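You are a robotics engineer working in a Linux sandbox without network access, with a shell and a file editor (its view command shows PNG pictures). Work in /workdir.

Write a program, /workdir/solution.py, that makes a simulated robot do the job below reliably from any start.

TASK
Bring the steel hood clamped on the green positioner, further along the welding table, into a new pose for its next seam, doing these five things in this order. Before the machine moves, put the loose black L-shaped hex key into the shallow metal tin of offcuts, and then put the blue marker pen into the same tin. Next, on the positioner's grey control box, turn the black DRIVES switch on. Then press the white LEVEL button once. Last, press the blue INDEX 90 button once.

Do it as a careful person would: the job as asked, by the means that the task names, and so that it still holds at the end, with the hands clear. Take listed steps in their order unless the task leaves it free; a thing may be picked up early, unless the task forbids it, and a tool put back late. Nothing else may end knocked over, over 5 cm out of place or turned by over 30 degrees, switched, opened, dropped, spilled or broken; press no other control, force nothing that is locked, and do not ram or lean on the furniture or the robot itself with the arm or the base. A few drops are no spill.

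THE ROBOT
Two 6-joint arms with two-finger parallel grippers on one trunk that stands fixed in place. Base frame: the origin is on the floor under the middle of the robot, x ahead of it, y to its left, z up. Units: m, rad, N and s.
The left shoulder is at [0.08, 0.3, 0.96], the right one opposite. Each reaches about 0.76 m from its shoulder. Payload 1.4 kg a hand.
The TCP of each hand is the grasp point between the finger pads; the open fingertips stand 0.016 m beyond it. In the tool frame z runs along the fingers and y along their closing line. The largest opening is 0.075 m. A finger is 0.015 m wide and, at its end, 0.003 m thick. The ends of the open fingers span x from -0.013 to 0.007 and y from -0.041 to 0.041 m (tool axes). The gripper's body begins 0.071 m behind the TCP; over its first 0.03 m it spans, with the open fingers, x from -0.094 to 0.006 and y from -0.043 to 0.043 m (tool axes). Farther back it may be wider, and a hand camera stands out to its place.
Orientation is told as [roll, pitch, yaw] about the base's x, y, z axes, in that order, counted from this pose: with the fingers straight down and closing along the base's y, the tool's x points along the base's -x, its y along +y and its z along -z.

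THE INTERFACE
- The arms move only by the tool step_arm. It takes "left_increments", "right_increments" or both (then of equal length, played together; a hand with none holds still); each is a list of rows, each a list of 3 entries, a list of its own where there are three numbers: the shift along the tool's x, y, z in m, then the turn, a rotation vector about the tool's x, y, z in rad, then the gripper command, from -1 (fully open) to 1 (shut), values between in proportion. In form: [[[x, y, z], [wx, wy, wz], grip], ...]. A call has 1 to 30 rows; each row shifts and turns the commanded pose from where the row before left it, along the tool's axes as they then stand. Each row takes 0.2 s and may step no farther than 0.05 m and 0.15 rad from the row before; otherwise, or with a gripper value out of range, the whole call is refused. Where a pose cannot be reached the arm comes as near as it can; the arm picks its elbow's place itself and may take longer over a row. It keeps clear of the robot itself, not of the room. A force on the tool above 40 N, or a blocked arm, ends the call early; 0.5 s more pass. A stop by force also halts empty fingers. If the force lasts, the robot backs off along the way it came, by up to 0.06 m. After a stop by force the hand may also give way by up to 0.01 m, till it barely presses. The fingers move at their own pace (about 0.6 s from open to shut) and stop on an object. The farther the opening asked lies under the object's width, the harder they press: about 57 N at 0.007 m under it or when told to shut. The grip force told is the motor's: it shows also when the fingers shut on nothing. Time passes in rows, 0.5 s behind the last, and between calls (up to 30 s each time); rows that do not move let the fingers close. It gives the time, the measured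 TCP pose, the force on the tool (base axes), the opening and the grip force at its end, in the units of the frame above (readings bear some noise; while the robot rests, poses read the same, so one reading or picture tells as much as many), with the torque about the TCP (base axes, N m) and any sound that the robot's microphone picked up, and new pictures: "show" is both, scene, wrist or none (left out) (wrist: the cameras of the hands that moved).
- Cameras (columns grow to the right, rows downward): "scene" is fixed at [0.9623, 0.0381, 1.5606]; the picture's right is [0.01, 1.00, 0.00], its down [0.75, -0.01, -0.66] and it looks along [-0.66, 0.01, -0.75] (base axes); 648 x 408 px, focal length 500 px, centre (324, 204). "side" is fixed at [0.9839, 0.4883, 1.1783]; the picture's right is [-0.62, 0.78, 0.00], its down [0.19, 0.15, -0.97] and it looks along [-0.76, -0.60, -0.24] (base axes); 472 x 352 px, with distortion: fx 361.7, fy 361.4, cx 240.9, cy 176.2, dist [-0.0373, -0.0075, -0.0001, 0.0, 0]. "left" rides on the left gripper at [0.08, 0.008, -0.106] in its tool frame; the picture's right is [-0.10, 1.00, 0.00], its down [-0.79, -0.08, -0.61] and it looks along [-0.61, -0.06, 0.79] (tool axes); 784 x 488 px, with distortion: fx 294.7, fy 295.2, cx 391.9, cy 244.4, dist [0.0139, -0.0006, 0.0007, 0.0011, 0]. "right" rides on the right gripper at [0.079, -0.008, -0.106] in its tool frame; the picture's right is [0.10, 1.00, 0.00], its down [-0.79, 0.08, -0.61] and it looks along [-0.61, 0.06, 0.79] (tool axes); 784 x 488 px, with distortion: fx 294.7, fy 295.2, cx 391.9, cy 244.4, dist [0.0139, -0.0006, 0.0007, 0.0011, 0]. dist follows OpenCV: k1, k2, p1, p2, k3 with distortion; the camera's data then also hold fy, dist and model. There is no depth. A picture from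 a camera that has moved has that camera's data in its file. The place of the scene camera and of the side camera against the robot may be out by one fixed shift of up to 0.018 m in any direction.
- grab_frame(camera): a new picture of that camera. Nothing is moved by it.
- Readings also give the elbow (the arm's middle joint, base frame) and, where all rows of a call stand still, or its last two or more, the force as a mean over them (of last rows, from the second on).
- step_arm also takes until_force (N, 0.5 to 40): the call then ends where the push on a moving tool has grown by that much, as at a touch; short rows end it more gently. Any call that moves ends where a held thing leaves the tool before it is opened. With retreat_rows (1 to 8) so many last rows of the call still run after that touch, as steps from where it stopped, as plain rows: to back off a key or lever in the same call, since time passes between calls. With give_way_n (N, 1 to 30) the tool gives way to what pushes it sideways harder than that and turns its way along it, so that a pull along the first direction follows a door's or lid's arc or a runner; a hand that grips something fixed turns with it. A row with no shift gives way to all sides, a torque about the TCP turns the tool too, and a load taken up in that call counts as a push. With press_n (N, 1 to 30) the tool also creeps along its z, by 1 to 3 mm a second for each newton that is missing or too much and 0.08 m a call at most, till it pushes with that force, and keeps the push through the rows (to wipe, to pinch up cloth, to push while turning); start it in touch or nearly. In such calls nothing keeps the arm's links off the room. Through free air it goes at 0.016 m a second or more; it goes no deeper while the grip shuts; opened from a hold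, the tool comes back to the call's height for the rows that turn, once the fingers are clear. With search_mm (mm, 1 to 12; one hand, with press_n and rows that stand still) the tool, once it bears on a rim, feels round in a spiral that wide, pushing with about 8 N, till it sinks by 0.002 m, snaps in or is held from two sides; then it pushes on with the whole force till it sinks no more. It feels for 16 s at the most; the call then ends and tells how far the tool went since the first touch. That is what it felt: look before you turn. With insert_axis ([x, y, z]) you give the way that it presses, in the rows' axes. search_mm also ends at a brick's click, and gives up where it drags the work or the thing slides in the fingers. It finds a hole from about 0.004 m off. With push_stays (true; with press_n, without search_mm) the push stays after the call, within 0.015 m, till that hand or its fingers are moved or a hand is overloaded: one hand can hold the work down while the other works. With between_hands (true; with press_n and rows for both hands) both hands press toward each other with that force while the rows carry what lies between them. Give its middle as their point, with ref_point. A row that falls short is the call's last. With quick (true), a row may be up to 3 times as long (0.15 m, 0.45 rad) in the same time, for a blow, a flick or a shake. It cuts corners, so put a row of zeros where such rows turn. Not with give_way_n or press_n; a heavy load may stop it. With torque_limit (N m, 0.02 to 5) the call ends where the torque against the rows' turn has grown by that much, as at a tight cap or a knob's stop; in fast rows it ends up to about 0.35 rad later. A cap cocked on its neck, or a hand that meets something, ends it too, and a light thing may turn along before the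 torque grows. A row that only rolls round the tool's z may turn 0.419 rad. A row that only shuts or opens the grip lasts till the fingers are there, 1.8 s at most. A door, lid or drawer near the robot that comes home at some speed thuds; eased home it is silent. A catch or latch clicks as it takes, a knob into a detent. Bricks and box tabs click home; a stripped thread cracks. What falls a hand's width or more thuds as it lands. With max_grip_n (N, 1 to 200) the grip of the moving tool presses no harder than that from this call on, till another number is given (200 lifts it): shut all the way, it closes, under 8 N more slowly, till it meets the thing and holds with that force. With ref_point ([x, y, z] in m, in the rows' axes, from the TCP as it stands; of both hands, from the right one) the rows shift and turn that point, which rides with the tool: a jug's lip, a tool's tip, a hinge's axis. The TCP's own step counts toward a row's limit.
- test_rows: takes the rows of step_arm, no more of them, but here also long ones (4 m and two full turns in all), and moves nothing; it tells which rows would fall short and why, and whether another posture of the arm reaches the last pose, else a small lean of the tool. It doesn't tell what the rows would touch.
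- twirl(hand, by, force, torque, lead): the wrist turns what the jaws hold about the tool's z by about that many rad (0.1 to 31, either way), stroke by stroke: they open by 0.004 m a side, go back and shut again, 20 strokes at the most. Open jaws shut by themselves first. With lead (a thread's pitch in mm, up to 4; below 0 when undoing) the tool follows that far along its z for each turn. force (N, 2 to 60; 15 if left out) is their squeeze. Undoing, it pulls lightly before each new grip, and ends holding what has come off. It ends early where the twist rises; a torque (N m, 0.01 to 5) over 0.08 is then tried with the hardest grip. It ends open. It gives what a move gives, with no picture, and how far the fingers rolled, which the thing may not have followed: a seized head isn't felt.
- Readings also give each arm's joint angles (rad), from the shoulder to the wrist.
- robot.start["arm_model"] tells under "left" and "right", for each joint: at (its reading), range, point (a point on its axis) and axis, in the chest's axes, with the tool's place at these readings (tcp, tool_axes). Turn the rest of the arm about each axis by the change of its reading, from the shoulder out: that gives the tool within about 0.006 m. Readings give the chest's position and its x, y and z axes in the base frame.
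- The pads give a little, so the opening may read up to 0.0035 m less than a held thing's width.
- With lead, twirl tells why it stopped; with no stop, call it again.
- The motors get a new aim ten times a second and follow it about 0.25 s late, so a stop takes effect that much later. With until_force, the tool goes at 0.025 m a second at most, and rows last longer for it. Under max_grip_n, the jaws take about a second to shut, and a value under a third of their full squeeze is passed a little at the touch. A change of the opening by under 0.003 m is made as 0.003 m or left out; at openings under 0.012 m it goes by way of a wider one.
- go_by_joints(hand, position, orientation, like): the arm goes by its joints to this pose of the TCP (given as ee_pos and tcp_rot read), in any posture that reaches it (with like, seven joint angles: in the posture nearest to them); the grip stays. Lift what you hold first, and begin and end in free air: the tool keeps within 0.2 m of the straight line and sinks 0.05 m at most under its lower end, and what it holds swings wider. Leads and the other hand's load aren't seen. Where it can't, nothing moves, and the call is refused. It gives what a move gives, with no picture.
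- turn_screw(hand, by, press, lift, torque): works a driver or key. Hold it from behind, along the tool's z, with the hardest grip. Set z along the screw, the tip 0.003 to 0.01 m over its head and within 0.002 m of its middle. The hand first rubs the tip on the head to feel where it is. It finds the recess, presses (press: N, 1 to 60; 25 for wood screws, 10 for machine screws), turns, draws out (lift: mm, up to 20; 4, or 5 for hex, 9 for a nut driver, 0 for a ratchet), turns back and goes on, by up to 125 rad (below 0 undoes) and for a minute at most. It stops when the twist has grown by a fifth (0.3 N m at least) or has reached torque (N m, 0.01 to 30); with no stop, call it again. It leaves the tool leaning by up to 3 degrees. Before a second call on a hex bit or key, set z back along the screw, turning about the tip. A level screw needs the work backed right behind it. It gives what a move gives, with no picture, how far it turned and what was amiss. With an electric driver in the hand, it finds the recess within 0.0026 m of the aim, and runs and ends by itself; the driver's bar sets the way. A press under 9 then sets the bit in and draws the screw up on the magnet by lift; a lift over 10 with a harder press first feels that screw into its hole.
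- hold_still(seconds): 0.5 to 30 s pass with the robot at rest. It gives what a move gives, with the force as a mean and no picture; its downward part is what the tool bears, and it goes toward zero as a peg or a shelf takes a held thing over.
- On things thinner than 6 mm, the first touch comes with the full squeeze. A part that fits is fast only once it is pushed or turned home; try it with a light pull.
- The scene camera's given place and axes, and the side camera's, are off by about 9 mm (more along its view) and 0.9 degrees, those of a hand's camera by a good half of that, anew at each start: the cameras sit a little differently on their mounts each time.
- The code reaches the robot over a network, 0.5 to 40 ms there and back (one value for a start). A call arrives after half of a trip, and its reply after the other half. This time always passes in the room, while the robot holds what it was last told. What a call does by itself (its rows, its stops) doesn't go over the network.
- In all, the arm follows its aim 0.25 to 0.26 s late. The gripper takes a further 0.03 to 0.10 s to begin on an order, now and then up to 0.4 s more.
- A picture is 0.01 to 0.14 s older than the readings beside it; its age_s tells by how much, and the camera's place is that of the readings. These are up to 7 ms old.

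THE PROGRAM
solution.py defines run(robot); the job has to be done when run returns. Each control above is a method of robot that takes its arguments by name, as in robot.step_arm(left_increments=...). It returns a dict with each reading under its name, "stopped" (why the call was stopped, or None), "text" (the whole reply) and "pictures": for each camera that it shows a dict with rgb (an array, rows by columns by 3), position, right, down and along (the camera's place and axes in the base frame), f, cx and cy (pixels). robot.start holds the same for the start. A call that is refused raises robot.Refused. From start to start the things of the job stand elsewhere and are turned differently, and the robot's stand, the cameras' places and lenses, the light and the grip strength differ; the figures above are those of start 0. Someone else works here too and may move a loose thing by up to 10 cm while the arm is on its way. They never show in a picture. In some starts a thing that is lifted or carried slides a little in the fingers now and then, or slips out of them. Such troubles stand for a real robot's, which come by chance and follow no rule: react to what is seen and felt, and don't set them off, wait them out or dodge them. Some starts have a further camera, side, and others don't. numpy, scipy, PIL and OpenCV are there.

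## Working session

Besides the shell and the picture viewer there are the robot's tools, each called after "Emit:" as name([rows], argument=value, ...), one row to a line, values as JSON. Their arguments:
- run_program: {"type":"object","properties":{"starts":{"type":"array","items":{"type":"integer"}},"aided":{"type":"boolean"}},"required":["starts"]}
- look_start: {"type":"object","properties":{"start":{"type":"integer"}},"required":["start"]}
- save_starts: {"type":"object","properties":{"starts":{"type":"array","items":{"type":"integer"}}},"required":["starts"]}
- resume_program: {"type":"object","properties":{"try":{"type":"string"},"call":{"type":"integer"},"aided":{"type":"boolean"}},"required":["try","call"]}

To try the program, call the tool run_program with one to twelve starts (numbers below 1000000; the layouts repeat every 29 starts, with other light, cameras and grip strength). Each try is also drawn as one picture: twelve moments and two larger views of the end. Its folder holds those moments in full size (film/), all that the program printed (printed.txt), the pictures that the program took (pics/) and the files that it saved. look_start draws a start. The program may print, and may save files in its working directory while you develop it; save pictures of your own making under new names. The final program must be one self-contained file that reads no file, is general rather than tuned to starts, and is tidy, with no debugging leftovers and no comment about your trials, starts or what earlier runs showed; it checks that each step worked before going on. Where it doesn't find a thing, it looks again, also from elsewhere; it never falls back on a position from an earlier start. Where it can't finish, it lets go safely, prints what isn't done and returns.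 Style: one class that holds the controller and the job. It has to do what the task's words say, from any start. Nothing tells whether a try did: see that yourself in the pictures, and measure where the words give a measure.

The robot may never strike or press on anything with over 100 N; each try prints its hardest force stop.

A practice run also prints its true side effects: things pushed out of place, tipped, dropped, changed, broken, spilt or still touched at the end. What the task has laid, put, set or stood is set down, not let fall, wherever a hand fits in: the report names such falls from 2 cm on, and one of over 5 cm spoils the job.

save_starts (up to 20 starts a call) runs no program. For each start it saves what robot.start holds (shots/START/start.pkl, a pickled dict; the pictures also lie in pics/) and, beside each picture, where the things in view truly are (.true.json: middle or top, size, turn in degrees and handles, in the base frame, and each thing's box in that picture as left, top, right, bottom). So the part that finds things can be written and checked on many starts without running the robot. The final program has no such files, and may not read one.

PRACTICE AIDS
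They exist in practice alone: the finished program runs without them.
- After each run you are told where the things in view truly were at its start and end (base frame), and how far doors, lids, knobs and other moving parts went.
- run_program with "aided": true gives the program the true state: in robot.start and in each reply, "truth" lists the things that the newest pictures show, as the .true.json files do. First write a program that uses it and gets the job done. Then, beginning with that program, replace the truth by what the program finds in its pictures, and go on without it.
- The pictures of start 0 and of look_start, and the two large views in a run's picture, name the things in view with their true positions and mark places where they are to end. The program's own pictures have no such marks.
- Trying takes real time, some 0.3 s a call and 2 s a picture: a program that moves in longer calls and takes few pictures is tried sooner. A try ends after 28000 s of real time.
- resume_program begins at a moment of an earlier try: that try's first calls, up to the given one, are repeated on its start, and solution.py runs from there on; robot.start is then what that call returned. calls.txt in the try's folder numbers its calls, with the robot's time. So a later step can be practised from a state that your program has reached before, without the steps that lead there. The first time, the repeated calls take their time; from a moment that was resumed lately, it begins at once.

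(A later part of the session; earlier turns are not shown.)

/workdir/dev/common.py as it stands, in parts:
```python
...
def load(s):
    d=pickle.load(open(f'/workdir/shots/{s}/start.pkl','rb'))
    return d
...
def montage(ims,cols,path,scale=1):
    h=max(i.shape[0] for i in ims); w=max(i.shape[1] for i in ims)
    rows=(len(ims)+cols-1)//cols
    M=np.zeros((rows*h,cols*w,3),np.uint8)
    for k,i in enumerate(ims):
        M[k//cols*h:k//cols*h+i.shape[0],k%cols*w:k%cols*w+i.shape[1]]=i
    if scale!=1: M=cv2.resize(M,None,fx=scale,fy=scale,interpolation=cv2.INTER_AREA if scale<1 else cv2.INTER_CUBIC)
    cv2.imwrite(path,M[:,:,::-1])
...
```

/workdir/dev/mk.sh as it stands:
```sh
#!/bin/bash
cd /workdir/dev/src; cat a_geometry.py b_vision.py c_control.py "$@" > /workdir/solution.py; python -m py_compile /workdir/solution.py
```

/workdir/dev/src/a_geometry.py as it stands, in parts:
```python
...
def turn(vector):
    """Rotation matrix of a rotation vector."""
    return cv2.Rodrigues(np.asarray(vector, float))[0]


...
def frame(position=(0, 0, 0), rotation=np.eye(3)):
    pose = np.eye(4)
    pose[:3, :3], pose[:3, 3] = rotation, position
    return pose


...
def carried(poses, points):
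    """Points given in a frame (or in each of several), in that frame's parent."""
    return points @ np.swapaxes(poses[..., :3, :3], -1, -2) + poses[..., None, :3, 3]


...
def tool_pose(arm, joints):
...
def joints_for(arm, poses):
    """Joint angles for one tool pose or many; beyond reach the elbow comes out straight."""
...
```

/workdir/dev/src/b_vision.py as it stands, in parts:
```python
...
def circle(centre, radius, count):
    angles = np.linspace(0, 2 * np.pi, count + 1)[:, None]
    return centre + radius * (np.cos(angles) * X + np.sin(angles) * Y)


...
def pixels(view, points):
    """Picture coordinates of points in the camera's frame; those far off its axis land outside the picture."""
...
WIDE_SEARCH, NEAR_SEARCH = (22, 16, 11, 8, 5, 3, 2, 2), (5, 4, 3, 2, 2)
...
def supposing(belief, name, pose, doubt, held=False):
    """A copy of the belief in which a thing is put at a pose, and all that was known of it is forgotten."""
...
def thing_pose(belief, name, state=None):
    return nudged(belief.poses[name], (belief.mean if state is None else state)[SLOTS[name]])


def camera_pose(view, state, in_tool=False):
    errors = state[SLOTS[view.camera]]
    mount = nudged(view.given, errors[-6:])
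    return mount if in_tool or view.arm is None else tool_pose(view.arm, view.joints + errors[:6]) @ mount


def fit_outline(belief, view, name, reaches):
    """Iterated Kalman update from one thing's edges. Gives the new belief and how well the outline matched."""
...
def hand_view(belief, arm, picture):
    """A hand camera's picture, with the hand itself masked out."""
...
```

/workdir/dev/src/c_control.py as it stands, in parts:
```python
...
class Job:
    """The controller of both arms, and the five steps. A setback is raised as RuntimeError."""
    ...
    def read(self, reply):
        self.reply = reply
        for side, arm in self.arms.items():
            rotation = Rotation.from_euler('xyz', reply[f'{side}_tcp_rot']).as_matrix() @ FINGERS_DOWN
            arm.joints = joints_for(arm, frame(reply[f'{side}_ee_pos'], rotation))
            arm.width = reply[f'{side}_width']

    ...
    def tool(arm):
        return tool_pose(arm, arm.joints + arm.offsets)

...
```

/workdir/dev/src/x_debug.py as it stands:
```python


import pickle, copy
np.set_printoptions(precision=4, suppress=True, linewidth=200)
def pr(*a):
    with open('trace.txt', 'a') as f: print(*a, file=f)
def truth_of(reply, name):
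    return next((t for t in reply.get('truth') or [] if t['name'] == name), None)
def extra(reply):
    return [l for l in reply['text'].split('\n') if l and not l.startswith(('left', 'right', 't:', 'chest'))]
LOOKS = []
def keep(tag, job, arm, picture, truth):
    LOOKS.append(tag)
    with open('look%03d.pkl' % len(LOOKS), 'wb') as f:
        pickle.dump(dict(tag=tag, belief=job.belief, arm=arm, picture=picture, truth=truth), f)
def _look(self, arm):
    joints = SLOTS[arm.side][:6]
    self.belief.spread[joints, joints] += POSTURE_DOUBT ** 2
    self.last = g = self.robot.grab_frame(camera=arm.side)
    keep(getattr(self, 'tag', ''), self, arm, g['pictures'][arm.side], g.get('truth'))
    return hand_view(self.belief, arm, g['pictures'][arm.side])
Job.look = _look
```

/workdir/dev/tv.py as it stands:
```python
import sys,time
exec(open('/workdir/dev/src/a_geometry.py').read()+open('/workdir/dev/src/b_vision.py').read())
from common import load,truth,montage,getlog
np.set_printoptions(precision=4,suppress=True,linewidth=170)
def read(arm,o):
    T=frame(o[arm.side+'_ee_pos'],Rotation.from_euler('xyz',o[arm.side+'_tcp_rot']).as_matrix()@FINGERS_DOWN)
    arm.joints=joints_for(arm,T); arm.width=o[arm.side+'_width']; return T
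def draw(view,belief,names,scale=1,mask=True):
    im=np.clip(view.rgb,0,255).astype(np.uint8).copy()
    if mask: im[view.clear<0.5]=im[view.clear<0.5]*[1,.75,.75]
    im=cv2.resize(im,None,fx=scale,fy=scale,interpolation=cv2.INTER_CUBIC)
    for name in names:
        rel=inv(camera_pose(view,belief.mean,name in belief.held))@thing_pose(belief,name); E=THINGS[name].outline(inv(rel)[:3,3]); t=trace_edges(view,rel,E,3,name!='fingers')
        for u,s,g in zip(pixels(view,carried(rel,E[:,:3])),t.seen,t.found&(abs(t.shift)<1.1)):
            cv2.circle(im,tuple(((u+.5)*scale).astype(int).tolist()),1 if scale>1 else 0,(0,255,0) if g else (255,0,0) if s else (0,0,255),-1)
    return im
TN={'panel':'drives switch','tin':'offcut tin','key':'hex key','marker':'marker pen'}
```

Emit:
run_program(starts=[0], aided=true)

```text
start 0: the program crashed; ended at 110 s after 158 calls; force stops 1, the hardest at 40 N; side effects: index key is still touched; picture: runs/009_start0/film.png
truly, at the start (base frame, m): hex key middle [0.342, -0.185, 0.802], turned -116.0 degrees; offcut tin middle [0.333, 0.056, 0.822], turned -3.0 degrees; marker pen middle [0.439, 0.252, 0.809], turned -3.0 degrees; drives switch middle [0.676, 0.014, 0.875], turned to 0.0 degrees (shut 0.0, open 90.0); LEVEL button middle [0.596, 0.023, 0.871], slid to -0.0 (shut 0.0, open 0.004); INDEX 90 button middle [0.596, -0.07, 0.871], slid to -0.0 (shut 0.0, open 0.004); TURN button middle [0.596, -0.207, 0.871], slid to -0.0 (shut 0.0, open 0.004); pliers middle [0.602, 0.383, 0.808], turned 12.0 degrees; steel offcut middle [0.36, 0.078, 0.807], turned 21.0 degrees; TILT - button middle [0.596, -0.163, 0.871], slid to -0.0 (shut 0.0, open 0.004); steel offcut middle [0.305, 0.076, 0.807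], turned -12.0 degrees; TILT + button middle [0.596, -0.116, 0.871], slid to -0.0 (shut 0.0, open 0.004); steel offcut middle [0.361, 0.036, 0.807], turned -23.0 degrees; steel offcut middle [0.306, 0.034, 0.807], turned -10.0 degrees; red emergency stop button middle [0.687, -0.192, 0.893], slid to 0.0 (shut 0.0, open 0.008); WELD POS button middle [0.596, -0.023, 0.871], slid to -0.0 (shut 0.0, open 0.004)
truly, at the end (base frame, m): hex key middle [0.342, -0.185, 0.802], turned -116.0 degrees; offcut tin middle [0.333, 0.056, 0.822], turned -3.0 degrees; marker pen middle [0.439, 0.252, 0.809], turned -3.0 degrees; drives switch middle [0.676, 0.014, 0.875], turned to 0.1 degrees (shut 0.0, open 90.0); LEVEL button middle [0.596, 0.023, 0.871], slid to -0.0 (shut 0.0, open 0.004); INDEX 90 button middle [0.596, -0.07, 0.871], slid to 0.0001 (shut 0.0, open 0.004); WELD POS button middle [0.596, -0.023, 0.871], slid to -0.0 (shut 0.0, open 0.004); TILT + button middle [0.596, -0.116, 0.871], slid to -0.0 (shut 0.0, open 0.004); TILT - button middle [0.596, -0.163, 0.871], slid to -0.0 (shut 0.0, open 0.004); TURN button middle [0.596, -0.207, 0.871], slid to -0.0 (shut 0.0, open 0.004); red emergency stop button middle [0.687, -0.192, 0.893], slid to 0.0 (shut 0.0, open 0.008); steel offcut middle [0.361, 0.036, 0.807], turned -23.0 degrees; steel offcut middle [0.36, 0.078, 0.807], turned 21.0 degrees; steel offcut middle [0.306, 0.034, 0.807], turned -10.0 degrees; steel offcut middle [0.305, 0.076, 0.807], turned -12.0 degrees; earth lead middle [0.949, -0.173, 0.828]
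truly, parts that move: drives switch turns from 0 (shut) to 90 (open) degrees: 0 at the start, 0 to 2.7 on the way, 0.1 at the end; LEVEL button slides from 0 (shut) to 4 (open) mm: -0 at the start, -0 to 4 on the way, -0 at the end; INDEX 90 button slides from 0 (shut) to 4 (open) mm: -0 at the start, -0 to 4 on the way, 0.1 at the end; TURN button slides from 0 (shut) to 4 (open) mm: -0 at the start, -0 to -0 on the way, -0 at the end; TILT - button slides from 0 (shut) to 4 (open) mm: -0 at the start, -0 to -0 on the way, -0 at the end; TILT + button slides from 0 (shut) to 4 (open) mm: -0 at the start, -0 to -0 on the way, -0 at the end; red emergency stop button slides from 0 (shut) to 8 (open) mm: 0 at the start, 0 to 0 on the way, 0 at the end; WELD POS button slides from 0 (shut) to 4 (open) mm: -0 at the start, -0 to -0 on the way, -0 at the end
Traceback (most recent call last):
  File "solution.py", line 753, in run
    j.follow(arm, j.line(arm, raised(goal, 0.05), 0.02), in_air=False); report('bup', c0)
    ~~~~~~~~^^^^^^^^^^^^^^^^^^^^^^^^^^^^^^^^^^^^^^^^^^^^^^^^^^^^^^^^^^
  File "solution.py", line 548, in follow
    self.play(arm, commands)
    ~~~~~~~~~^^^^^^^^^^^^^^^
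  File "solution.py", line 540, in play
    raise RuntimeError(f"the {arm.side} arm stopped early ({self.reply['stopped'] or 'out of reach'})")
RuntimeError: the right arm stopped early (stopped in row 3 (right hand): the force on the tool passed its limit at 40 N (the readings are from after the stop); the commanded pose is now the measured one)
```

```bash
cd /workdir; cat runs/009*/trace.txt | cut -c1-200
```

```text
mount True
mount True
True
True
left [  10.    0. -100.] inf
right [ 25.  48. -90.] 1.5727112047565066
True [0.673  0.0298 0.862 ]
hover t 26.7 tip [  2.7 -27.1  66.9] True [np.float64(0.65), np.float64(0.17)] [  2.  -17.1  65. ] [0.0, -0.0, -0.0] []
low t 27.9 tip [  2.5 -23.9  35.2] True [np.float64(0.64), np.float64(0.64)] [  2.4 -23.8  34.7] [0.0, -0.0, -0.0] []
start t 29.6 tip [  3.6 -24.   12.6] False [np.float64(0.56), np.float64(0.58)] [  3.6 -24.   12.6] [0.0, -0.0, -0.0] []
near t 33.4 tip [ -0.4 -17.1  13.6] False [np.float64(0.56), np.float64(0.53)] [ -0.4 -17.1  13.6] [0.0, -0.0, -0.0] []
[ -3.9 -10.3  13. ] [ -4.3 -13.2   9.7] wind 0 lag 3.6 Ft -1.2 -0.0 []
[ -3.9 -10.3  13. ] [-5.  -9.3 11.2] wind 5 lag -2.0 Ft -0.5 0.1 []
[-6.4 -8.9 13. ] [-5.6 -9.4 12.4] wind 3 lag 1.3 Ft -1.8 0.5 []
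[-8.5 -6.9 13. ] [ -6.8 -10.   12.7] wind 3 lag 5.1 Ft -0.9 0.6 []
[-8.5 -6.9 13. ] [-7.  -9.6 12.3] wind 11 lag 4.5 Ft -2.6 0.5 []
[-8.5 -6.9 13. ] [-7.1 -8.8 12.4] wind 18 lag 3.4 Ft -2.6 0.5 []
[-8.5 -6.9 13. ] [-7.  -8.9 13.2] wind 23 lag 3.6 Ft -1.9 0.6 []
[-8.5 -6.9 13. ] [-7.1 -8.4 10. ] wind 28 lag 2.8 Ft -2.9 0.8 []
[-10.   -4.5  13. ] [-7.7 -8.5 12.2] wind 28 lag 6.8 Ft -2.7 1.5 []
[-10.   -4.5  13. ] [-8.3 -7.9 10.7] wind 38 lag 5.6 Ft -4.1 1.8 []
[-10.   -4.5  13. ] [-8.5 -7.4 11.4] wind 47 lag 4.8 Ft -4.8 2.7 []
[-10.   -4.5  13. ] [-8.6 -7.3 10.6] wind 54 lag 4.5 Ft -5.2 1.5 []
[-10.   -4.5  13. ] [-8.4 -7.1 10.9] wind 61 lag 4.4 Ft -6.2 0.7 []
[-10.   -4.5  13. ] [-8.8 -6.8 10.3] wind 67 lag 3.8 Ft -7.0 1.9 []
[-10.   -4.5  13. ] [-8.8 -6.6 10.5] wind 73 lag 3.5 Ft -7.9 1.8 []
[-10.   -4.5  13. ] [-8.9 -6.  10.6] wind 78 lag 2.7 Ft -7.7 1.8 []
[-10.8  -1.8  13. ] [-8.9 -5.9 10.7] wind 78 lag 6.6 Ft -8.1 1.8 []
[-10.8  -1.8  13. ] [-9.  -5.8 10.5] wind 80 lag 6.5 Ft -7.5 1.9 []
relaxed t 48.3 tip [ -5.2 -13.8  10.1] False [np.float64(0.46), np.float64(0.46)] [ -5.2 -13.8  10.1] [0.1, -0.0, -0.0] []
up t 50.3 tip [ -5.2 -13.   65.1] False [np.float64(0.57), np.float64(0.59)] [ -5.2 -13.   65.1] [0.1, -0.0, -0.0] []
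True [0.6738 0.0233 0.862 ]
right [ 27.7659  33.     -90.    ] 1.741680215910911
c0 [ 0.0002 -0.0028  0.016 ]
bhover t 54.9 tip [-79.3   9.1  64.8] True [np.float64(0.61), np.float64(0.63)] [-78.3   7.2  63.8] [0.1, -0.0, -0.0] []
blow t 56.8 tip [-79.5   9.1  31.9] False [np.float64(0.41), np.float64(0.41)] [-79.5   9.1  31.9] [0.1, -0.0, -0.0] []
bnear t 61.9 tip [-80.9  10.1  19.1] True [np.float64(0.91), np.float64(0.91)] [-81.3  10.1  18.3] [0.1, -0.0, -0.0] []
0 [1.9 0.6 3.8] [-3.2, -1.5, 1.2] [-0.0, -0.0] []
1 [-0.4  1.9 -0.5] [-4.9, -3.0, 0.1] [-0.0, -0.0] []
2 [ 1.9  1.  -0.9] [2.1, 1.4, 2.3] [0.0005, -0.0] []
3 [ 1.8  3.7 -3.7] [-2.1, -1.3, 2.7] [0.0026, -0.0] ['heard: click']
4 [ 4.5  3.2 -5.1] [8.1, 3.7, 3.5] [0.0035, -0.0] []
5 [ 5.5  2.4 -6. ] [5.8, 4.4, 5.7] [0.004, -0.0] []
6 [ 4.3  4.  -6.3] [-1.9, -0.8, 4.3] [0.004, -0.0] []
7 [ 4.3  4.1 -6.5] [-0.7, -1.4, 6.8] [0.004, -0.0] []
8 [ 5.4  2.6 -6.5] [2.3, 0.5, 8.0] [0.004, -0.0] []
9 [ 4.9  3.5 -7.1] [-9.9, -4.9, 6.5] [0.004, -0.0] []
10 [ 4.4  4.1 -7.2] [-1.4, -0.8, 8.9] [0.004, -0.0] []
11 [ 4.3  4.3 -7.5] [-3.3, -2.3, 9.4] [0.004, -0.0] []
12 [ 4.4  4.4 -7.7] [-0.2, -0.2, 12.0] [0.004, -0.0] []
13 [ 4.   5.1 -8.1] [-1.5, -3.0, 12.6] [0.004, -0.0] []
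bup t 74.1 tip [-75.5  11.4  13.8] True [np.float64(0.84), np.float64(0.84)] [-76.5  13.6  13.4] [0.1, -0.0, -0.0] []
76.2 []
78.3 []
80.4 []
82.4 []
84.5 []
86.6 []
right [27.7541 24.     90.    ] 1.4073481037186863
c0 [0.0003 0.0025 0.016 ]
bhover t 94.0 tip [-82.3 -81.7  61.1] True [np.float64(0.86), np.float64(0.86)] [-81.7 -82.   62.4] [0.1, -0.0, -0.0] []
blow t 95.2 tip [-81.4 -83.5  33.2] True [np.float64(0.81), np.float64(0.81)] [-82.4 -82.8  33.2] [0.1, -0.0, -0.0] []
bnear t 97.9 tip [-79.3 -84.   19.9] True [np.float64(0.78), np.float64(0.78)] [-79.2 -84.1  19.7] [0.1, -0.0, -0.0] []
0 [1.1 1.1 1.2] [11.9, 6.1, 2.0] [-0.0, 0.0001] []
1 [ 2.9  1.2 -1.3] [-11.3, -4.9, -0.6] [-0.0, 0.0007] []
2 [ 2.9  1.4 -1.4] [-2.6, -1.7, 1.8] [-0.0, 0.0008] []
3 [ 3.6  1.2 -2.7] [0.9, 1.1, 4.4] [-0.0, 0.0022] []
4 [ 5.7  2.4 -3. ] [-0.1, 0.9, 3.6] [-0.0, 0.0005] ['heard: click']
5 [ 5.4  2.8 -6.1] [5.9, 4.1, 5.7] [-0.0, 0.004] ['heard: click']
6 [ 5.4  2.9 -6.6] [4.6, 3.2, 7.5] [-0.0, 0.004] []
7 [ 5.6  2.6 -6.7] [3.0, 2.3, 8.1] [-0.0, 0.004] []
8 [ 5.7  2.5 -7.1] [1.1, 1.8, 9.0] [-0.0, 0.004] []
9 [ 5.5  2.6 -7.3] [1.3, 1.4, 11.3] [-0.0, 0.004] []
10 [ 5.6  2.5 -7.2] [2.3, 2.5, 10.5] [-0.0, 0.004] []
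11 [ 5.6  2.5 -7.7] [-2.6, 1.4, 11.0] [-0.0, 0.004] []
12 [ 5.9  2.6 -8. ] [-1.5, 0.1, 13.2] [-0.0, 0.004] []
13 [ 5.8  2.7 -8.2] [-2.9, 1.5, 13.3] [-0.0, 0.004] []
```

```bash
cd /workdir/runs/009_start0; sed -n '84,112p' calls.txt | cut -c1-200; tail -5 calls.txt | cut -c1-300; ls pics | grep right.png | tr '\n' ' '; ls film
```

```text
84 66.7 s grab_frame
85 67.5 s step_arm
86 67.5 s grab_frame
87 68.2 s step_arm
88 68.2 s grab_frame
89 69.0 s step_arm
90 69.0 s grab_frame
91 69.7 s step_arm
92 69.8 s grab_frame
93 70.5 s step_arm
94 70.5 s grab_frame
95 71.3 s step_arm
96 71.3 s grab_frame
97 72.0 s step_arm
98 72.0 s grab_frame
99 72.8 s step_arm
100 72.8 s grab_frame
101 74.1 s step_arm
102 74.1 s grab_frame
103 76.2 s hold_still
104 76.2 s grab_frame
105 76.3 s grab_frame
106 78.3 s hold_still
107 78.3 s grab_frame
108 78.3 s grab_frame
109 80.4 s hold_still
110 80.4 s grab_frame
111 80.4 s grab_frame
112 82.4 s hold_still
154 108.0 s step_arm
155 108.0 s grab_frame
156 108.7 s step_arm
157 108.8 s grab_frame
158 109.8 s step_arm
000_right.png 007_right.png 011_right.png 013_right.png 015_right.png 021_right.png 023_right.png 025_right.png 027_right.png 029_right.png 031_right.png 034_right.png 036_right.png 038_right.png 040_right.png 042_right.png 044_right.png 046_right.png 049_right.png 051_right.png 053_right.png 055_right.png 057_right.png 059_right.png 061_right.png 064_right.png 067_right.png 069_right.png 073_right.png 081_right.png 083_right.png 085_right.png 087_right.png 089_right.png 091_right.png 094_right.png 096_right.png 098_right.png 100_right.png 102_right.png 104_right.png 106_right.png 109_right.png 111_right.png 113_right.png 116_right.png 119_right.png 122_right.png 125_right.png 128_right.png 131_right.png 135_right.png 137_right.png 141_right.png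 144_right.png 146_right.png 148_right.png 150_right.png 152_right.png 154_right.png 156_right.png 159_right.png 161_right.png 163_right.png 165_right.png 167_right.png 169_right.png 171_right.png 00_0s.png
01_17s.png
02_33s.png
03_44s.png
04_50s.png
05_61s.png
06_76s.png
07_80s.png
08_84s.png
09_93s.png
10_104s.png
11_110s.png
```

```bash
cd /workdir/dev; python - <<'E'
from common import *
d='/workdir/runs/009_start0/pics/'
ims=[cv2.resize(cv2.imread(d+f'{k:03d}_right.png')[120:270,310:500,::-1],None,fx=2.6,fy=2.6,interpolation=cv2.INTER_CUBIC) for k in (21,25,36,57,85,109)]
montage(ims,3,'m0.png',1)
E
```

```text
(no output)
```

View /workdir/dev/m0.png

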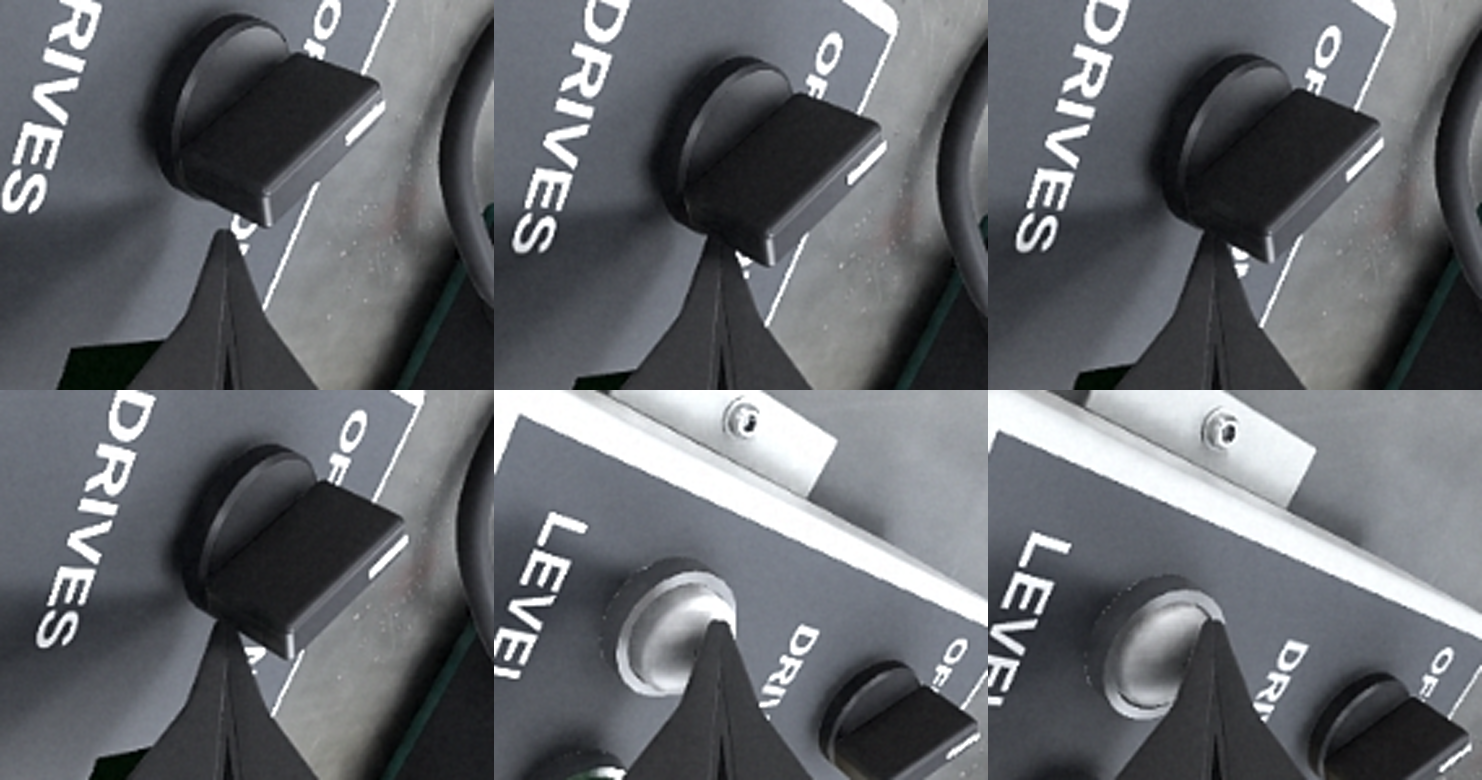

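View /workdir/runs/009_start0/film.png

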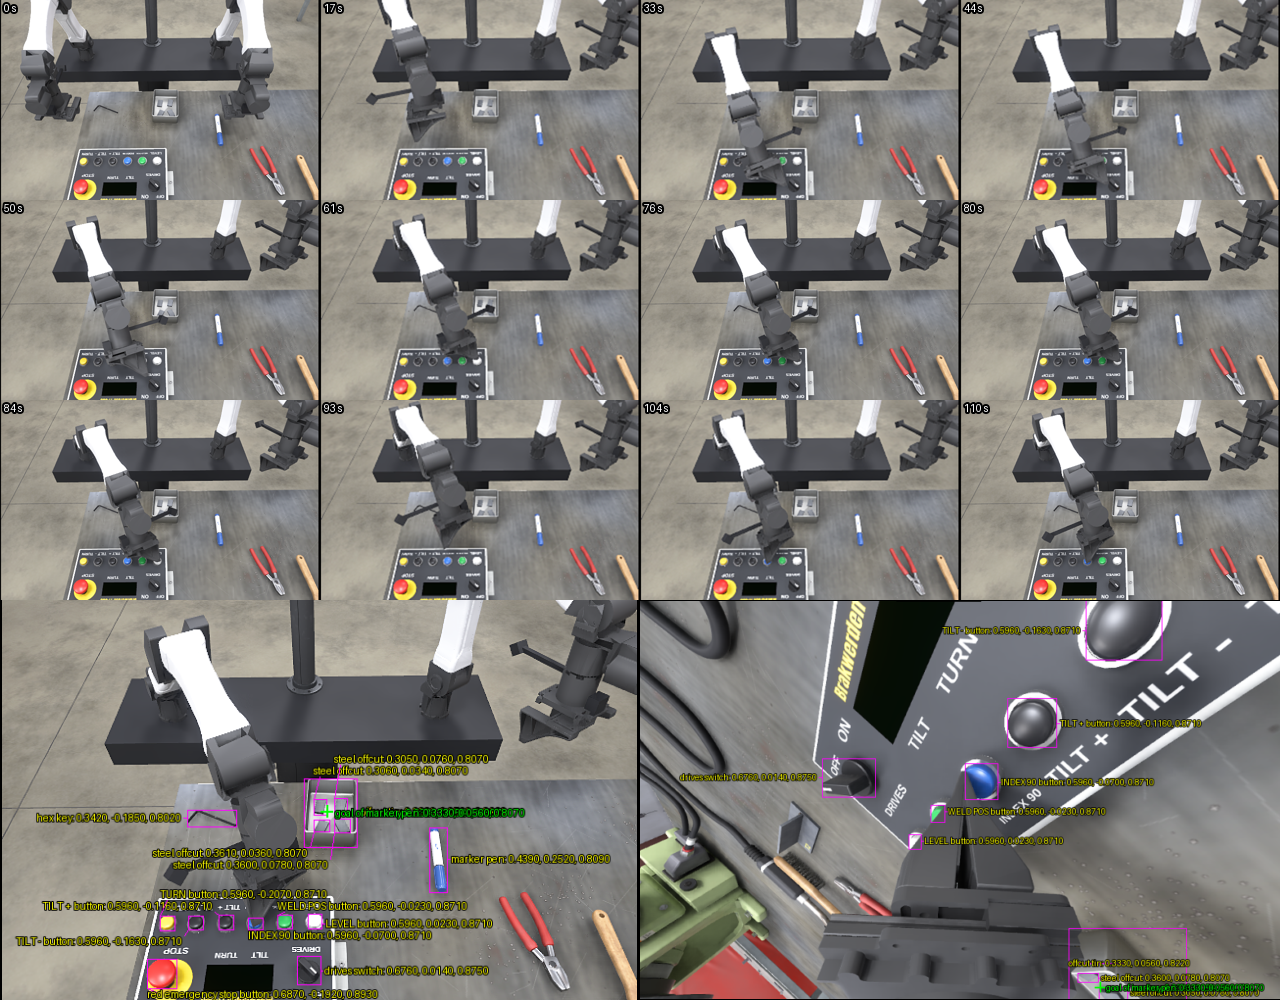

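```bash
cd /workdir/dev; cat >> tv.py <<'E'
import pickle,glob
def looks(run):
    return [pickle.load(open(f,'rb')) for f in sorted(glob.glob(f'/workdir/runs/{run}/look*.pkl'))]
def wire(im,view,belief,name,lines,scale,col=(255,255,0)):
    rel=inv(camera_pose(view,belief.mean,name in belief.held))@thing_pose(belief,name)
    for L in lines:
        u=(pixels(view,carried(rel,np.array(L)))+.5)*scale
        cv2.polylines(im,[(u*16).astype(np.int32)],False,col,1,cv2.LINE_AA,4)
    return im
def knobwire(theta=0):
    R=turn(np.radians(45-theta)*Z); c=np.array([[1,1],[1,-1],[-1,-1],[-1,1],[1,1]])*[.016,.0045]
    lo=np.c_[c,np.full(5,.006)]@R.T; hi=np.c_[c,np.full(5,.026)]@R.T
    return [lo,hi]+[[a,b] for a,b in zip(lo,hi)]+[circle(0*Z,.0165,40),circle(.006*Z,.0165,40)]
E
cat > t8.py <<'E'
from tv import *
L=looks('009_start0'); print([l['tag'] for l in L])
ims=[]
for i in (1,2,3,4):
    l=L[i]; v=hand_view(l['belief'],l['arm'],l['picture']); b=l['belief']
    b2,f=fit_outline(b,v,'panel',WIDE_SEARCH); print(l['tag'],f)
    im=draw(v,b2,['panel'],3,False); wire(im,v,b2,'panel',knobwire(),3); 
    bt=supposing(b2,'fingers',frame(),[1e-4]*6,True); wire(im,v,bt,'fingers',[[[.0065,-.003,.016],[.0065,.003,.016],[.0065,.0067,-.008],[.0065,-.0067,-.008],[.0065,-.003,.016]]],3,(0,255,255))
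    ims.append(im[100:900,500:1500])
montage(ims,2,'m0.png',0.9)
E
python t8.py
```

```text
['', 'hover', 'low', 'start', 'near', 'relaxed', 'up', 'up', 'bhover', 'blow', 'bnear', 'bup', 'bhover', 'blow', 'bnear']
hover namespace(seen=np.float64(0.4049586776859504), match=np.float64(0.6502551020408163), strain=np.float64(2.470953619297841))
low namespace(seen=np.float64(0.32231404958677684), match=np.float64(0.6407051282051281), strain=np.float64(0.38031160459929103))
start namespace(seen=np.float64(0.26859504132231404), match=np.float64(0.5557692307692308), strain=np.float64(0.757594981631617))
near namespace(seen=np.float64(0.25206611570247933), match=np.float64(0.5572194199243379), strain=np.float64(1.1408749062649641))
```

View /workdir/dev/m0.png

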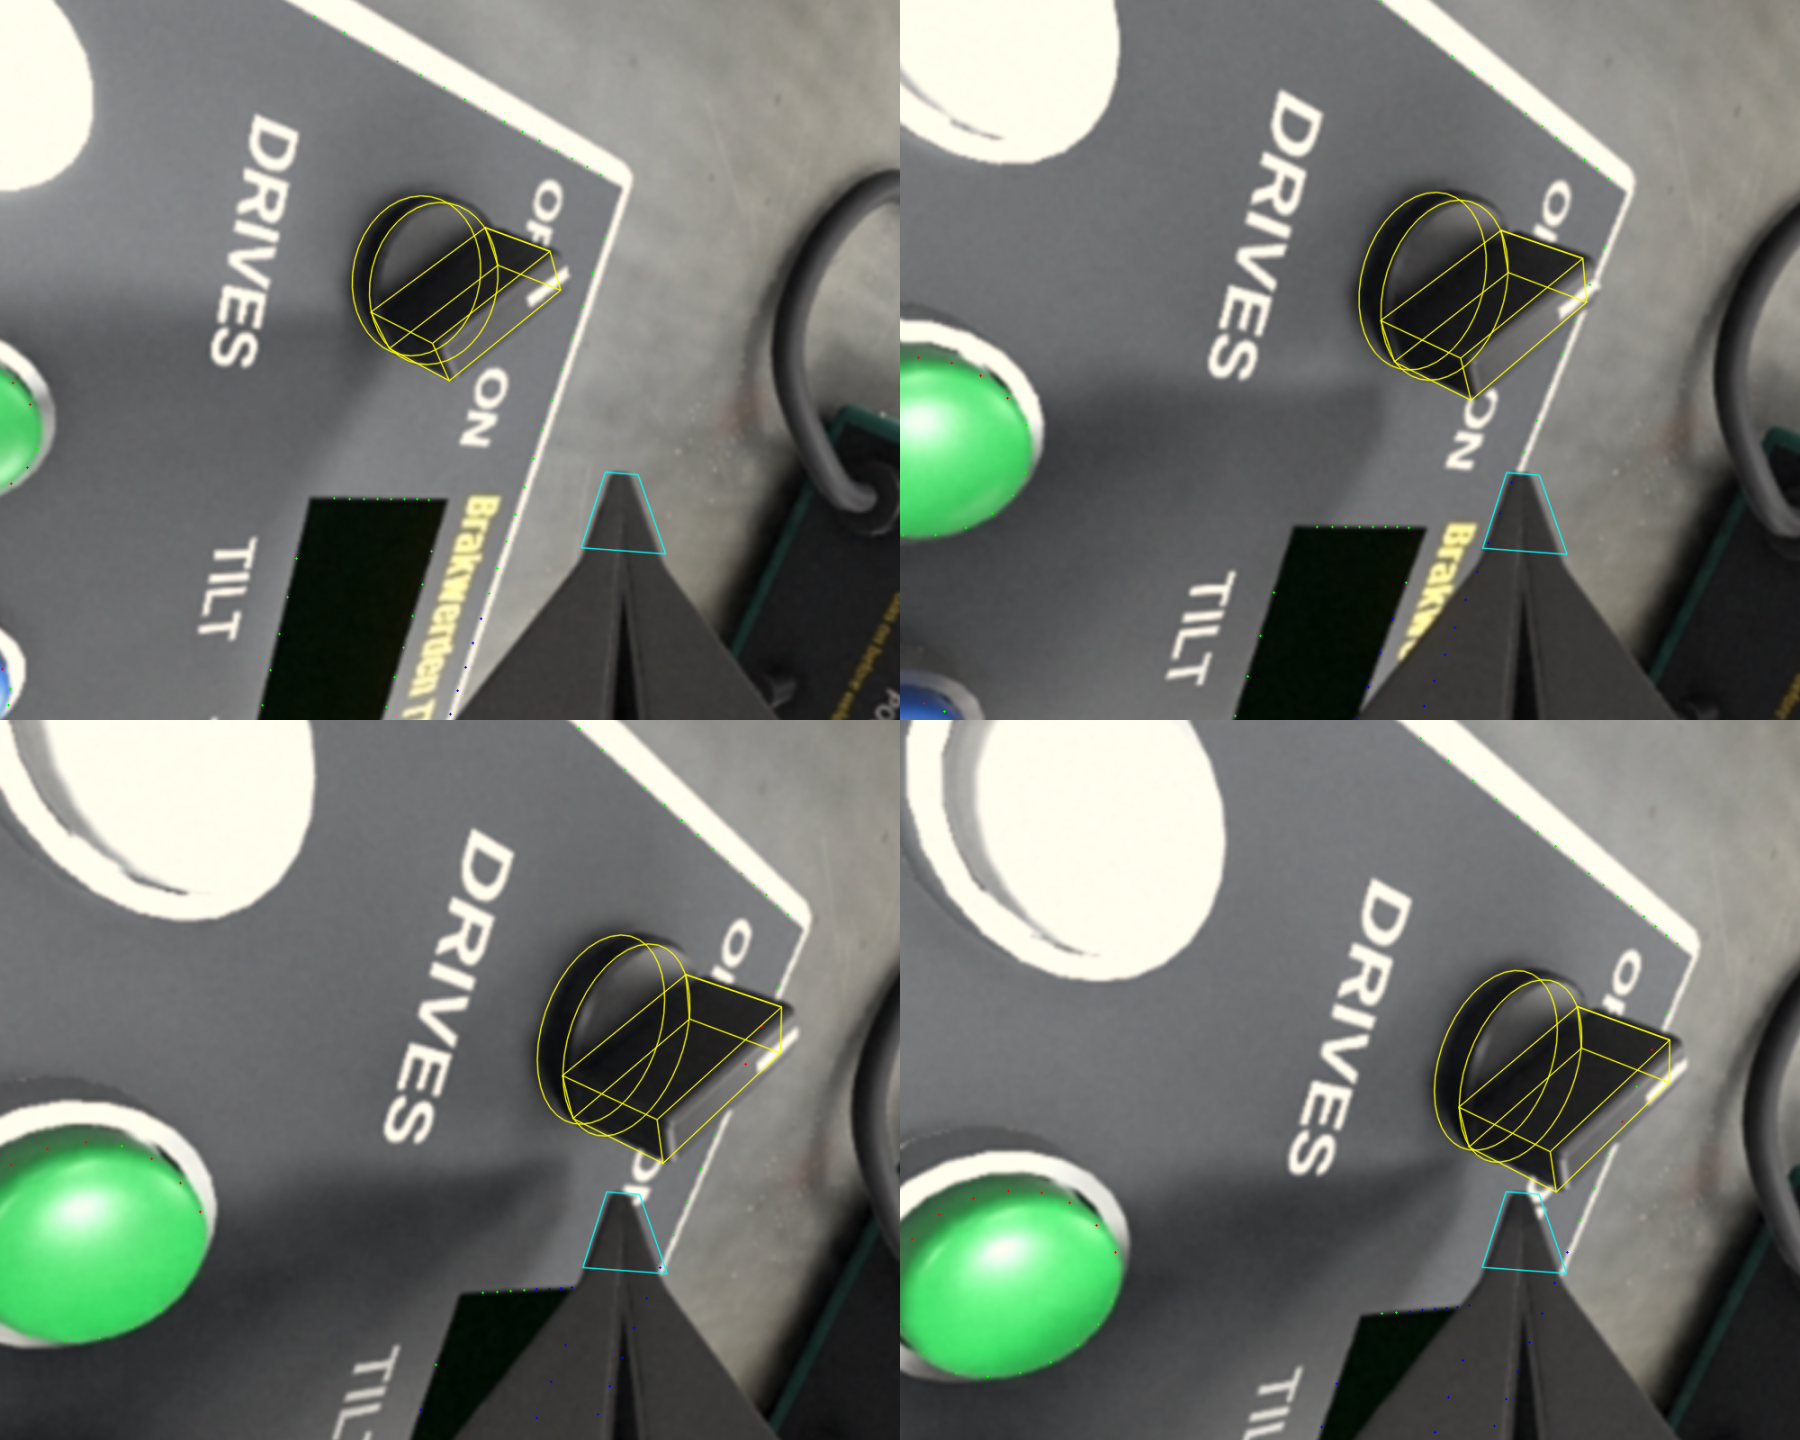

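```bash
cd /workdir/dev/src; cat > e_probe.py <<'E'
def run(robot):
    j = Job(robot); arm = j.arms['right']
    pr(j.tool(arm)[:3, 3], j.reply['right_wrist_force'], j.reply['text'])
    for k in range(5):
        j.read(robot.hold_still(seconds=0.5)); pr(j.reply['t'], j.tool(arm)[:3, 3], j.reply['right_wrist_force'], j.reply['right_wrist_torque'], arm.joints)
    robot.grab_frame(camera='right')
E
../mk.sh x_debug.py e_probe.py
```

```text
(no output)
```

Emit:
resume_program(try="009_start0", call=101, aided=true)

```text
start 0: the program ran to its end; ended at 79 s after 6 calls; force stops 0; side effects: level key is still touched; picture: runs/010_start0/film.png
truly, at the start (base frame, m): hex key middle [0.342, -0.185, 0.802], turned -116.0 degrees; offcut tin middle [0.333, 0.056, 0.822], turned -3.0 degrees; marker pen middle [0.439, 0.252, 0.809], turned -3.0 degrees; drives switch middle [0.676, 0.014, 0.875], turned to 0.0 degrees (shut 0.0, open 90.0); LEVEL button middle [0.596, 0.023, 0.871], slid to -0.0 (shut 0.0, open 0.004); INDEX 90 button middle [0.596, -0.07, 0.871], slid to -0.0 (shut 0.0, open 0.004); TURN button middle [0.596, -0.207, 0.871], slid to -0.0 (shut 0.0, open 0.004); pliers middle [0.602, 0.383, 0.808], turned 12.0 degrees; steel offcut middle [0.36, 0.078, 0.807], turned 21.0 degrees; TILT - button middle [0.596, -0.163, 0.871], slid to -0.0 (shut 0.0, open 0.004); steel offcut middle [0.305, 0.076, 0.807], turned -12.0 degrees; TILT + button middle [0.596, -0.116, 0.871], slid to -0.0 (shut 0.0, open 0.004); steel offcut middle [0.361, 0.036, 0.807], turned -23.0 degrees; steel offcut middle [0.306, 0.034, 0.807], turned -10.0 degrees; red emergency stop button middle [0.687, -0.192, 0.893], slid to 0.0 (shut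 0.0, open 0.008); WELD POS button middle [0.596, -0.023, 0.871], slid to -0.0 (shut 0.0, open 0.004)
truly, at the end (base frame, m): hex key middle [0.342, -0.185, 0.802], turned -116.0 degrees; offcut tin middle [0.333, 0.056, 0.822], turned -3.0 degrees; marker pen middle [0.439, 0.252, 0.809], turned -3.0 degrees; drives switch middle [0.676, 0.014, 0.875], turned to 0.1 degrees (shut 0.0, open 90.0); LEVEL button middle [0.596, 0.023, 0.871], slid to -0.0 (shut 0.0, open 0.004); INDEX 90 button middle [0.596, -0.07, 0.871], slid to -0.0 (shut 0.0, open 0.004); WELD POS button middle [0.596, -0.023, 0.871], slid to -0.0 (shut 0.0, open 0.004); TILT + button middle [0.596, -0.116, 0.871], slid to -0.0 (shut 0.0, open 0.004); TILT - button middle [0.596, -0.163, 0.871], slid to -0.0 (shut 0.0, open 0.004); TURN button middle [0.596, -0.207, 0.871], slid to -0.0 (shut 0.0, open 0.004); red emergency stop button middle [0.687, -0.192, 0.893], slid to 0.0 (shut 0.0, open 0.008); steel offcut middle [0.361, 0.036, 0.807], turned -23.0 degrees; steel offcut middle [0.306, 0.034, 0.807], turned -10.0 degrees; steel offcut middle [0.305, 0.076, 0.807], turned -12.0 degrees; pliers middle [0.602, 0.383, 0.808], turned 12.0 degrees; earth lead middle [0.949, -0.173, 0.828]
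truly, parts that move: drives switch turns from 0 (shut) to 90 (open) degrees: 0 at the start, 0 to 2.7 on the way, 0.1 at the end; LEVEL button slides from 0 (shut) to 4 (open) mm: -0 at the start, -0 to 4 on the way, -0 at the end; INDEX 90 button slides from 0 (shut) to 4 (open) mm: -0 at the start, -0 to -0 on the way, -0 at the end; TURN button slides from 0 (shut) to 4 (open) mm: -0 at the start, -0 to -0 on the way, -0 at the end; TILT - button slides from 0 (shut) to 4 (open) mm: -0 at the start, -0 to -0 on the way, -0 at the end; TILT + button slides from 0 (shut) to 4 (open) mm: -0 at the start, -0 to -0 on the way, -0 at the end; red emergency stop button slides from 0 (shut) to 8 (open) mm: 0 at the start, 0 to 0 on the way, 0 at the end; WELD POS button slides from 0 (shut) to 4 (open) mm: -0 at the start, -0 to -0 on the way, -0 at the end
```

```bash
cd /workdir; cat runs/010*/trace.txt | cut -c1-250; cd dev; python - <<'E'
from tv import *
L=looks('009_start0')
for l in L[10:12]:
    a=l['arm']; print(l['tag'],a.joints, joints_for(a,a.command), a.lead, a.rising, tool_pose(a,a.joints)[:3,3], a.command[:3,3])
E
```

```text
[0.5949 0.0262 0.8899] [-5.8, -2.5, -12.4] t: 74.1
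left_ee_pos: [0.2643, 0.4406, 0.977]
left_tcp_rot: [0.005, -0.088, 0.597]
left_wrist_force: [0.1, 0.2, 0.1]
left_wrist_torque: [0.06, 0.01, -0.02]
left_width: 0.0749
left_grasp_force: 0.0
left_joint angles: [-0.6, -0.005, 0.0, 1.831, 1.229, 1.576, -0.002]
left_elbow: [0.0751, 0.311, 1.2241]
right_ee_pos: [0.5949, 0.0262, 0.8899]
right_tcp_rot: [0.551, -0.044, -1.044]
right_wrist_force: [-5.8, -2.5, -12.4]
right_wrist_torque: [0.05, 0.01, 0.35]
right_width: 0.0
right_grasp_force: 42.2
right_joint angles: [0.48, 1.049, 0.0, 0.742, 0.798, 1.583, 1.508]
right_elbow: [0.2811, -0.1851, 1.0921]
right joints allow a turn about the tool's z of: [0.524, -0.349]
chest position: [0.0002, 0.0002, 0.96]
chest axes: [[1.0, 0.0, -0.0004], [0.0, 1.0, -0.0002], [0.0004, 0.0002, 1.0]]
75.1 [0.5951 0.026  0.8903] [-1.8, -0.5, -12.0] [-0.01, -0.1, 0.21] [ 0.4813 -0.5238  0.5046  1.0374 -0.0167  1.5083]
76.1 [0.5952 0.0259 0.8903] [-1.4, -0.3, -11.4] [-0.03, -0.12, 0.2] [ 0.4816 -0.5236  0.504   1.0378 -0.0185  1.5075]
77.2 [0.5952 0.0259 0.8903] [-1.4, -0.6, -11.0] [0.0, -0.13, 0.17] [ 0.4816 -0.5236  0.504   1.0378 -0.0185  1.5075]
78.2 [0.5952 0.0258 0.8903] [-0.9, 0.2, -12.2] [0.01, -0.14, 0.15] [ 0.4822 -0.5263  0.5094  1.034  -0.0216  1.5087]
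79.2 [0.5952 0.0258 0.8903] [-1.2, 0.6, -11.9] [-0.09, -0.11, 0.15] [ 0.4822 -0.5263  0.5094  1.034  -0.0216  1.5087]
bnear [ 0.4793 -0.6038  0.6564  0.9375 -0.0007  1.5171] [ 0.4804 -0.6173  0.6463  0.9433  0.0021  1.5159] [[-0.0033 -0.0142 -0.0061  0.0032 -0.0026 -0.0013]
 [ 0.0014  0.0093 -0.0068  0.0041  0.0038  0.0053]] [1 0 1 0 1 0] [0.589  0.0245 0.8944] [0.5899 0.0262 0.9056]
bup [ 0.4806 -0.5224  0.5037  1.0361 -0.0132  1.5084] [ 0.4787 -0.5789  0.4509  1.1255 -0.0053  1.5219] [[-0.0033 -0.0142 -0.0061  0.0032 -0.0026 -0.0013]
 [ 0.0014  0.0093 -0.0068  0.0041  0.0038  0.0053]] [1 1 0 1 0 1] [0.595  0.0262 0.8901] [0.5902 0.0239 0.9334]
```

```bash
cd /workdir/dev; cat stiff.py | head -50; python stiff.py 2>&1 | tail -30
```

```text
from common import *; from kin import *
for run in ['004_start0','004_start9','004_start17']:
    L=getlog(run); d=L[0][1]
    for h in ['right','left']:
        A=Arm(d['arm_model'][h],np.array(d['chest position'])); G=Geo(A,h); X=[];Y=[]
        for l in L[1:]:
            if l[2]!=h: continue
            o=l[1]; qm=G.ik(np.array(o[h+'_ee_pos']),rpy2R(o[h+'_tcp_rot']))[0]; qc=G.ik(*l[3])[0]
            p,R,P,Ax=A.fk(qm,True); J=np.vstack([np.cross(Ax,p-P).T,Ax.T])
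            X.append(qm-qc); Y.append(J.T@np.r_[o[h+'_wrist_force'],o[h+'_wrist_torque']])
        X=np.array(X);Y=np.array(Y)
        print(run,h,' | '.join('%5.1f %5.2f r%.2f'%(*np.polyfit(X[:,j],Y[:,j],1),np.corrcoef(X[:,j],Y[:,j])[0,1]) for j in range(6)), Y.std(0).round(2))
004_start0 right  68.6 -0.05 r0.57 |  -7.5  0.07 r-0.14 |  10.1  0.13 r0.12 |  19.5  0.05 r0.14 |  -3.2 -0.02 r-0.08 |   9.9  0.02 r0.39 [0.45 0.78 1.26 1.21 0.13 0.13]
004_start0 left  29.2  0.04 r0.29 |   0.5  0.05 r0.01 |   1.0 -0.08 r0.02 |  12.3 -0.11 r0.17 |   2.6  0.00 r0.07 |   5.1 -0.01 r0.18 [0.31 0.58 1.05 1.05 0.13 0.13]
004_start9 right  19.5 -0.02 r0.20 |  -8.6  0.37 r-0.13 |  17.3  0.22 r0.21 | -16.4  0.20 r-0.12 |  -8.5  0.01 r-0.24 |   4.4  0.01 r0.16 [0.29 0.89 1.43 1.31 0.11 0.19]
004_start9 left  37.5 -0.09 r0.29 |  20.9  0.55 r0.26 |  22.7  0.78 r0.16 |  13.8  0.66 r0.11 | -19.0  0.01 r-0.42 |  12.3  0.07 r0.27 [0.47 0.91 1.38 1.29 0.18 0.27]
004_start17 right  73.1 -0.08 r0.46 |   4.6  0.20 r0.08 |  21.6  0.03 r0.30 |   8.3  0.11 r0.08 |  -8.1  0.01 r-0.15 |   7.9 -0.01 r0.23 [0.45 0.76 1.17 1.17 0.2  0.2 ]
004_start17 left  75.3 -0.05 r0.63 | -13.9  0.01 r-0.16 |   4.4  0.03 r0.03 |  69.0  0.44 r0.35 | -11.3  0.00 r-0.21 |  21.8  0.05 r0.57 [0.46 0.89 1.49 1.36 0.17 0.18]
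```

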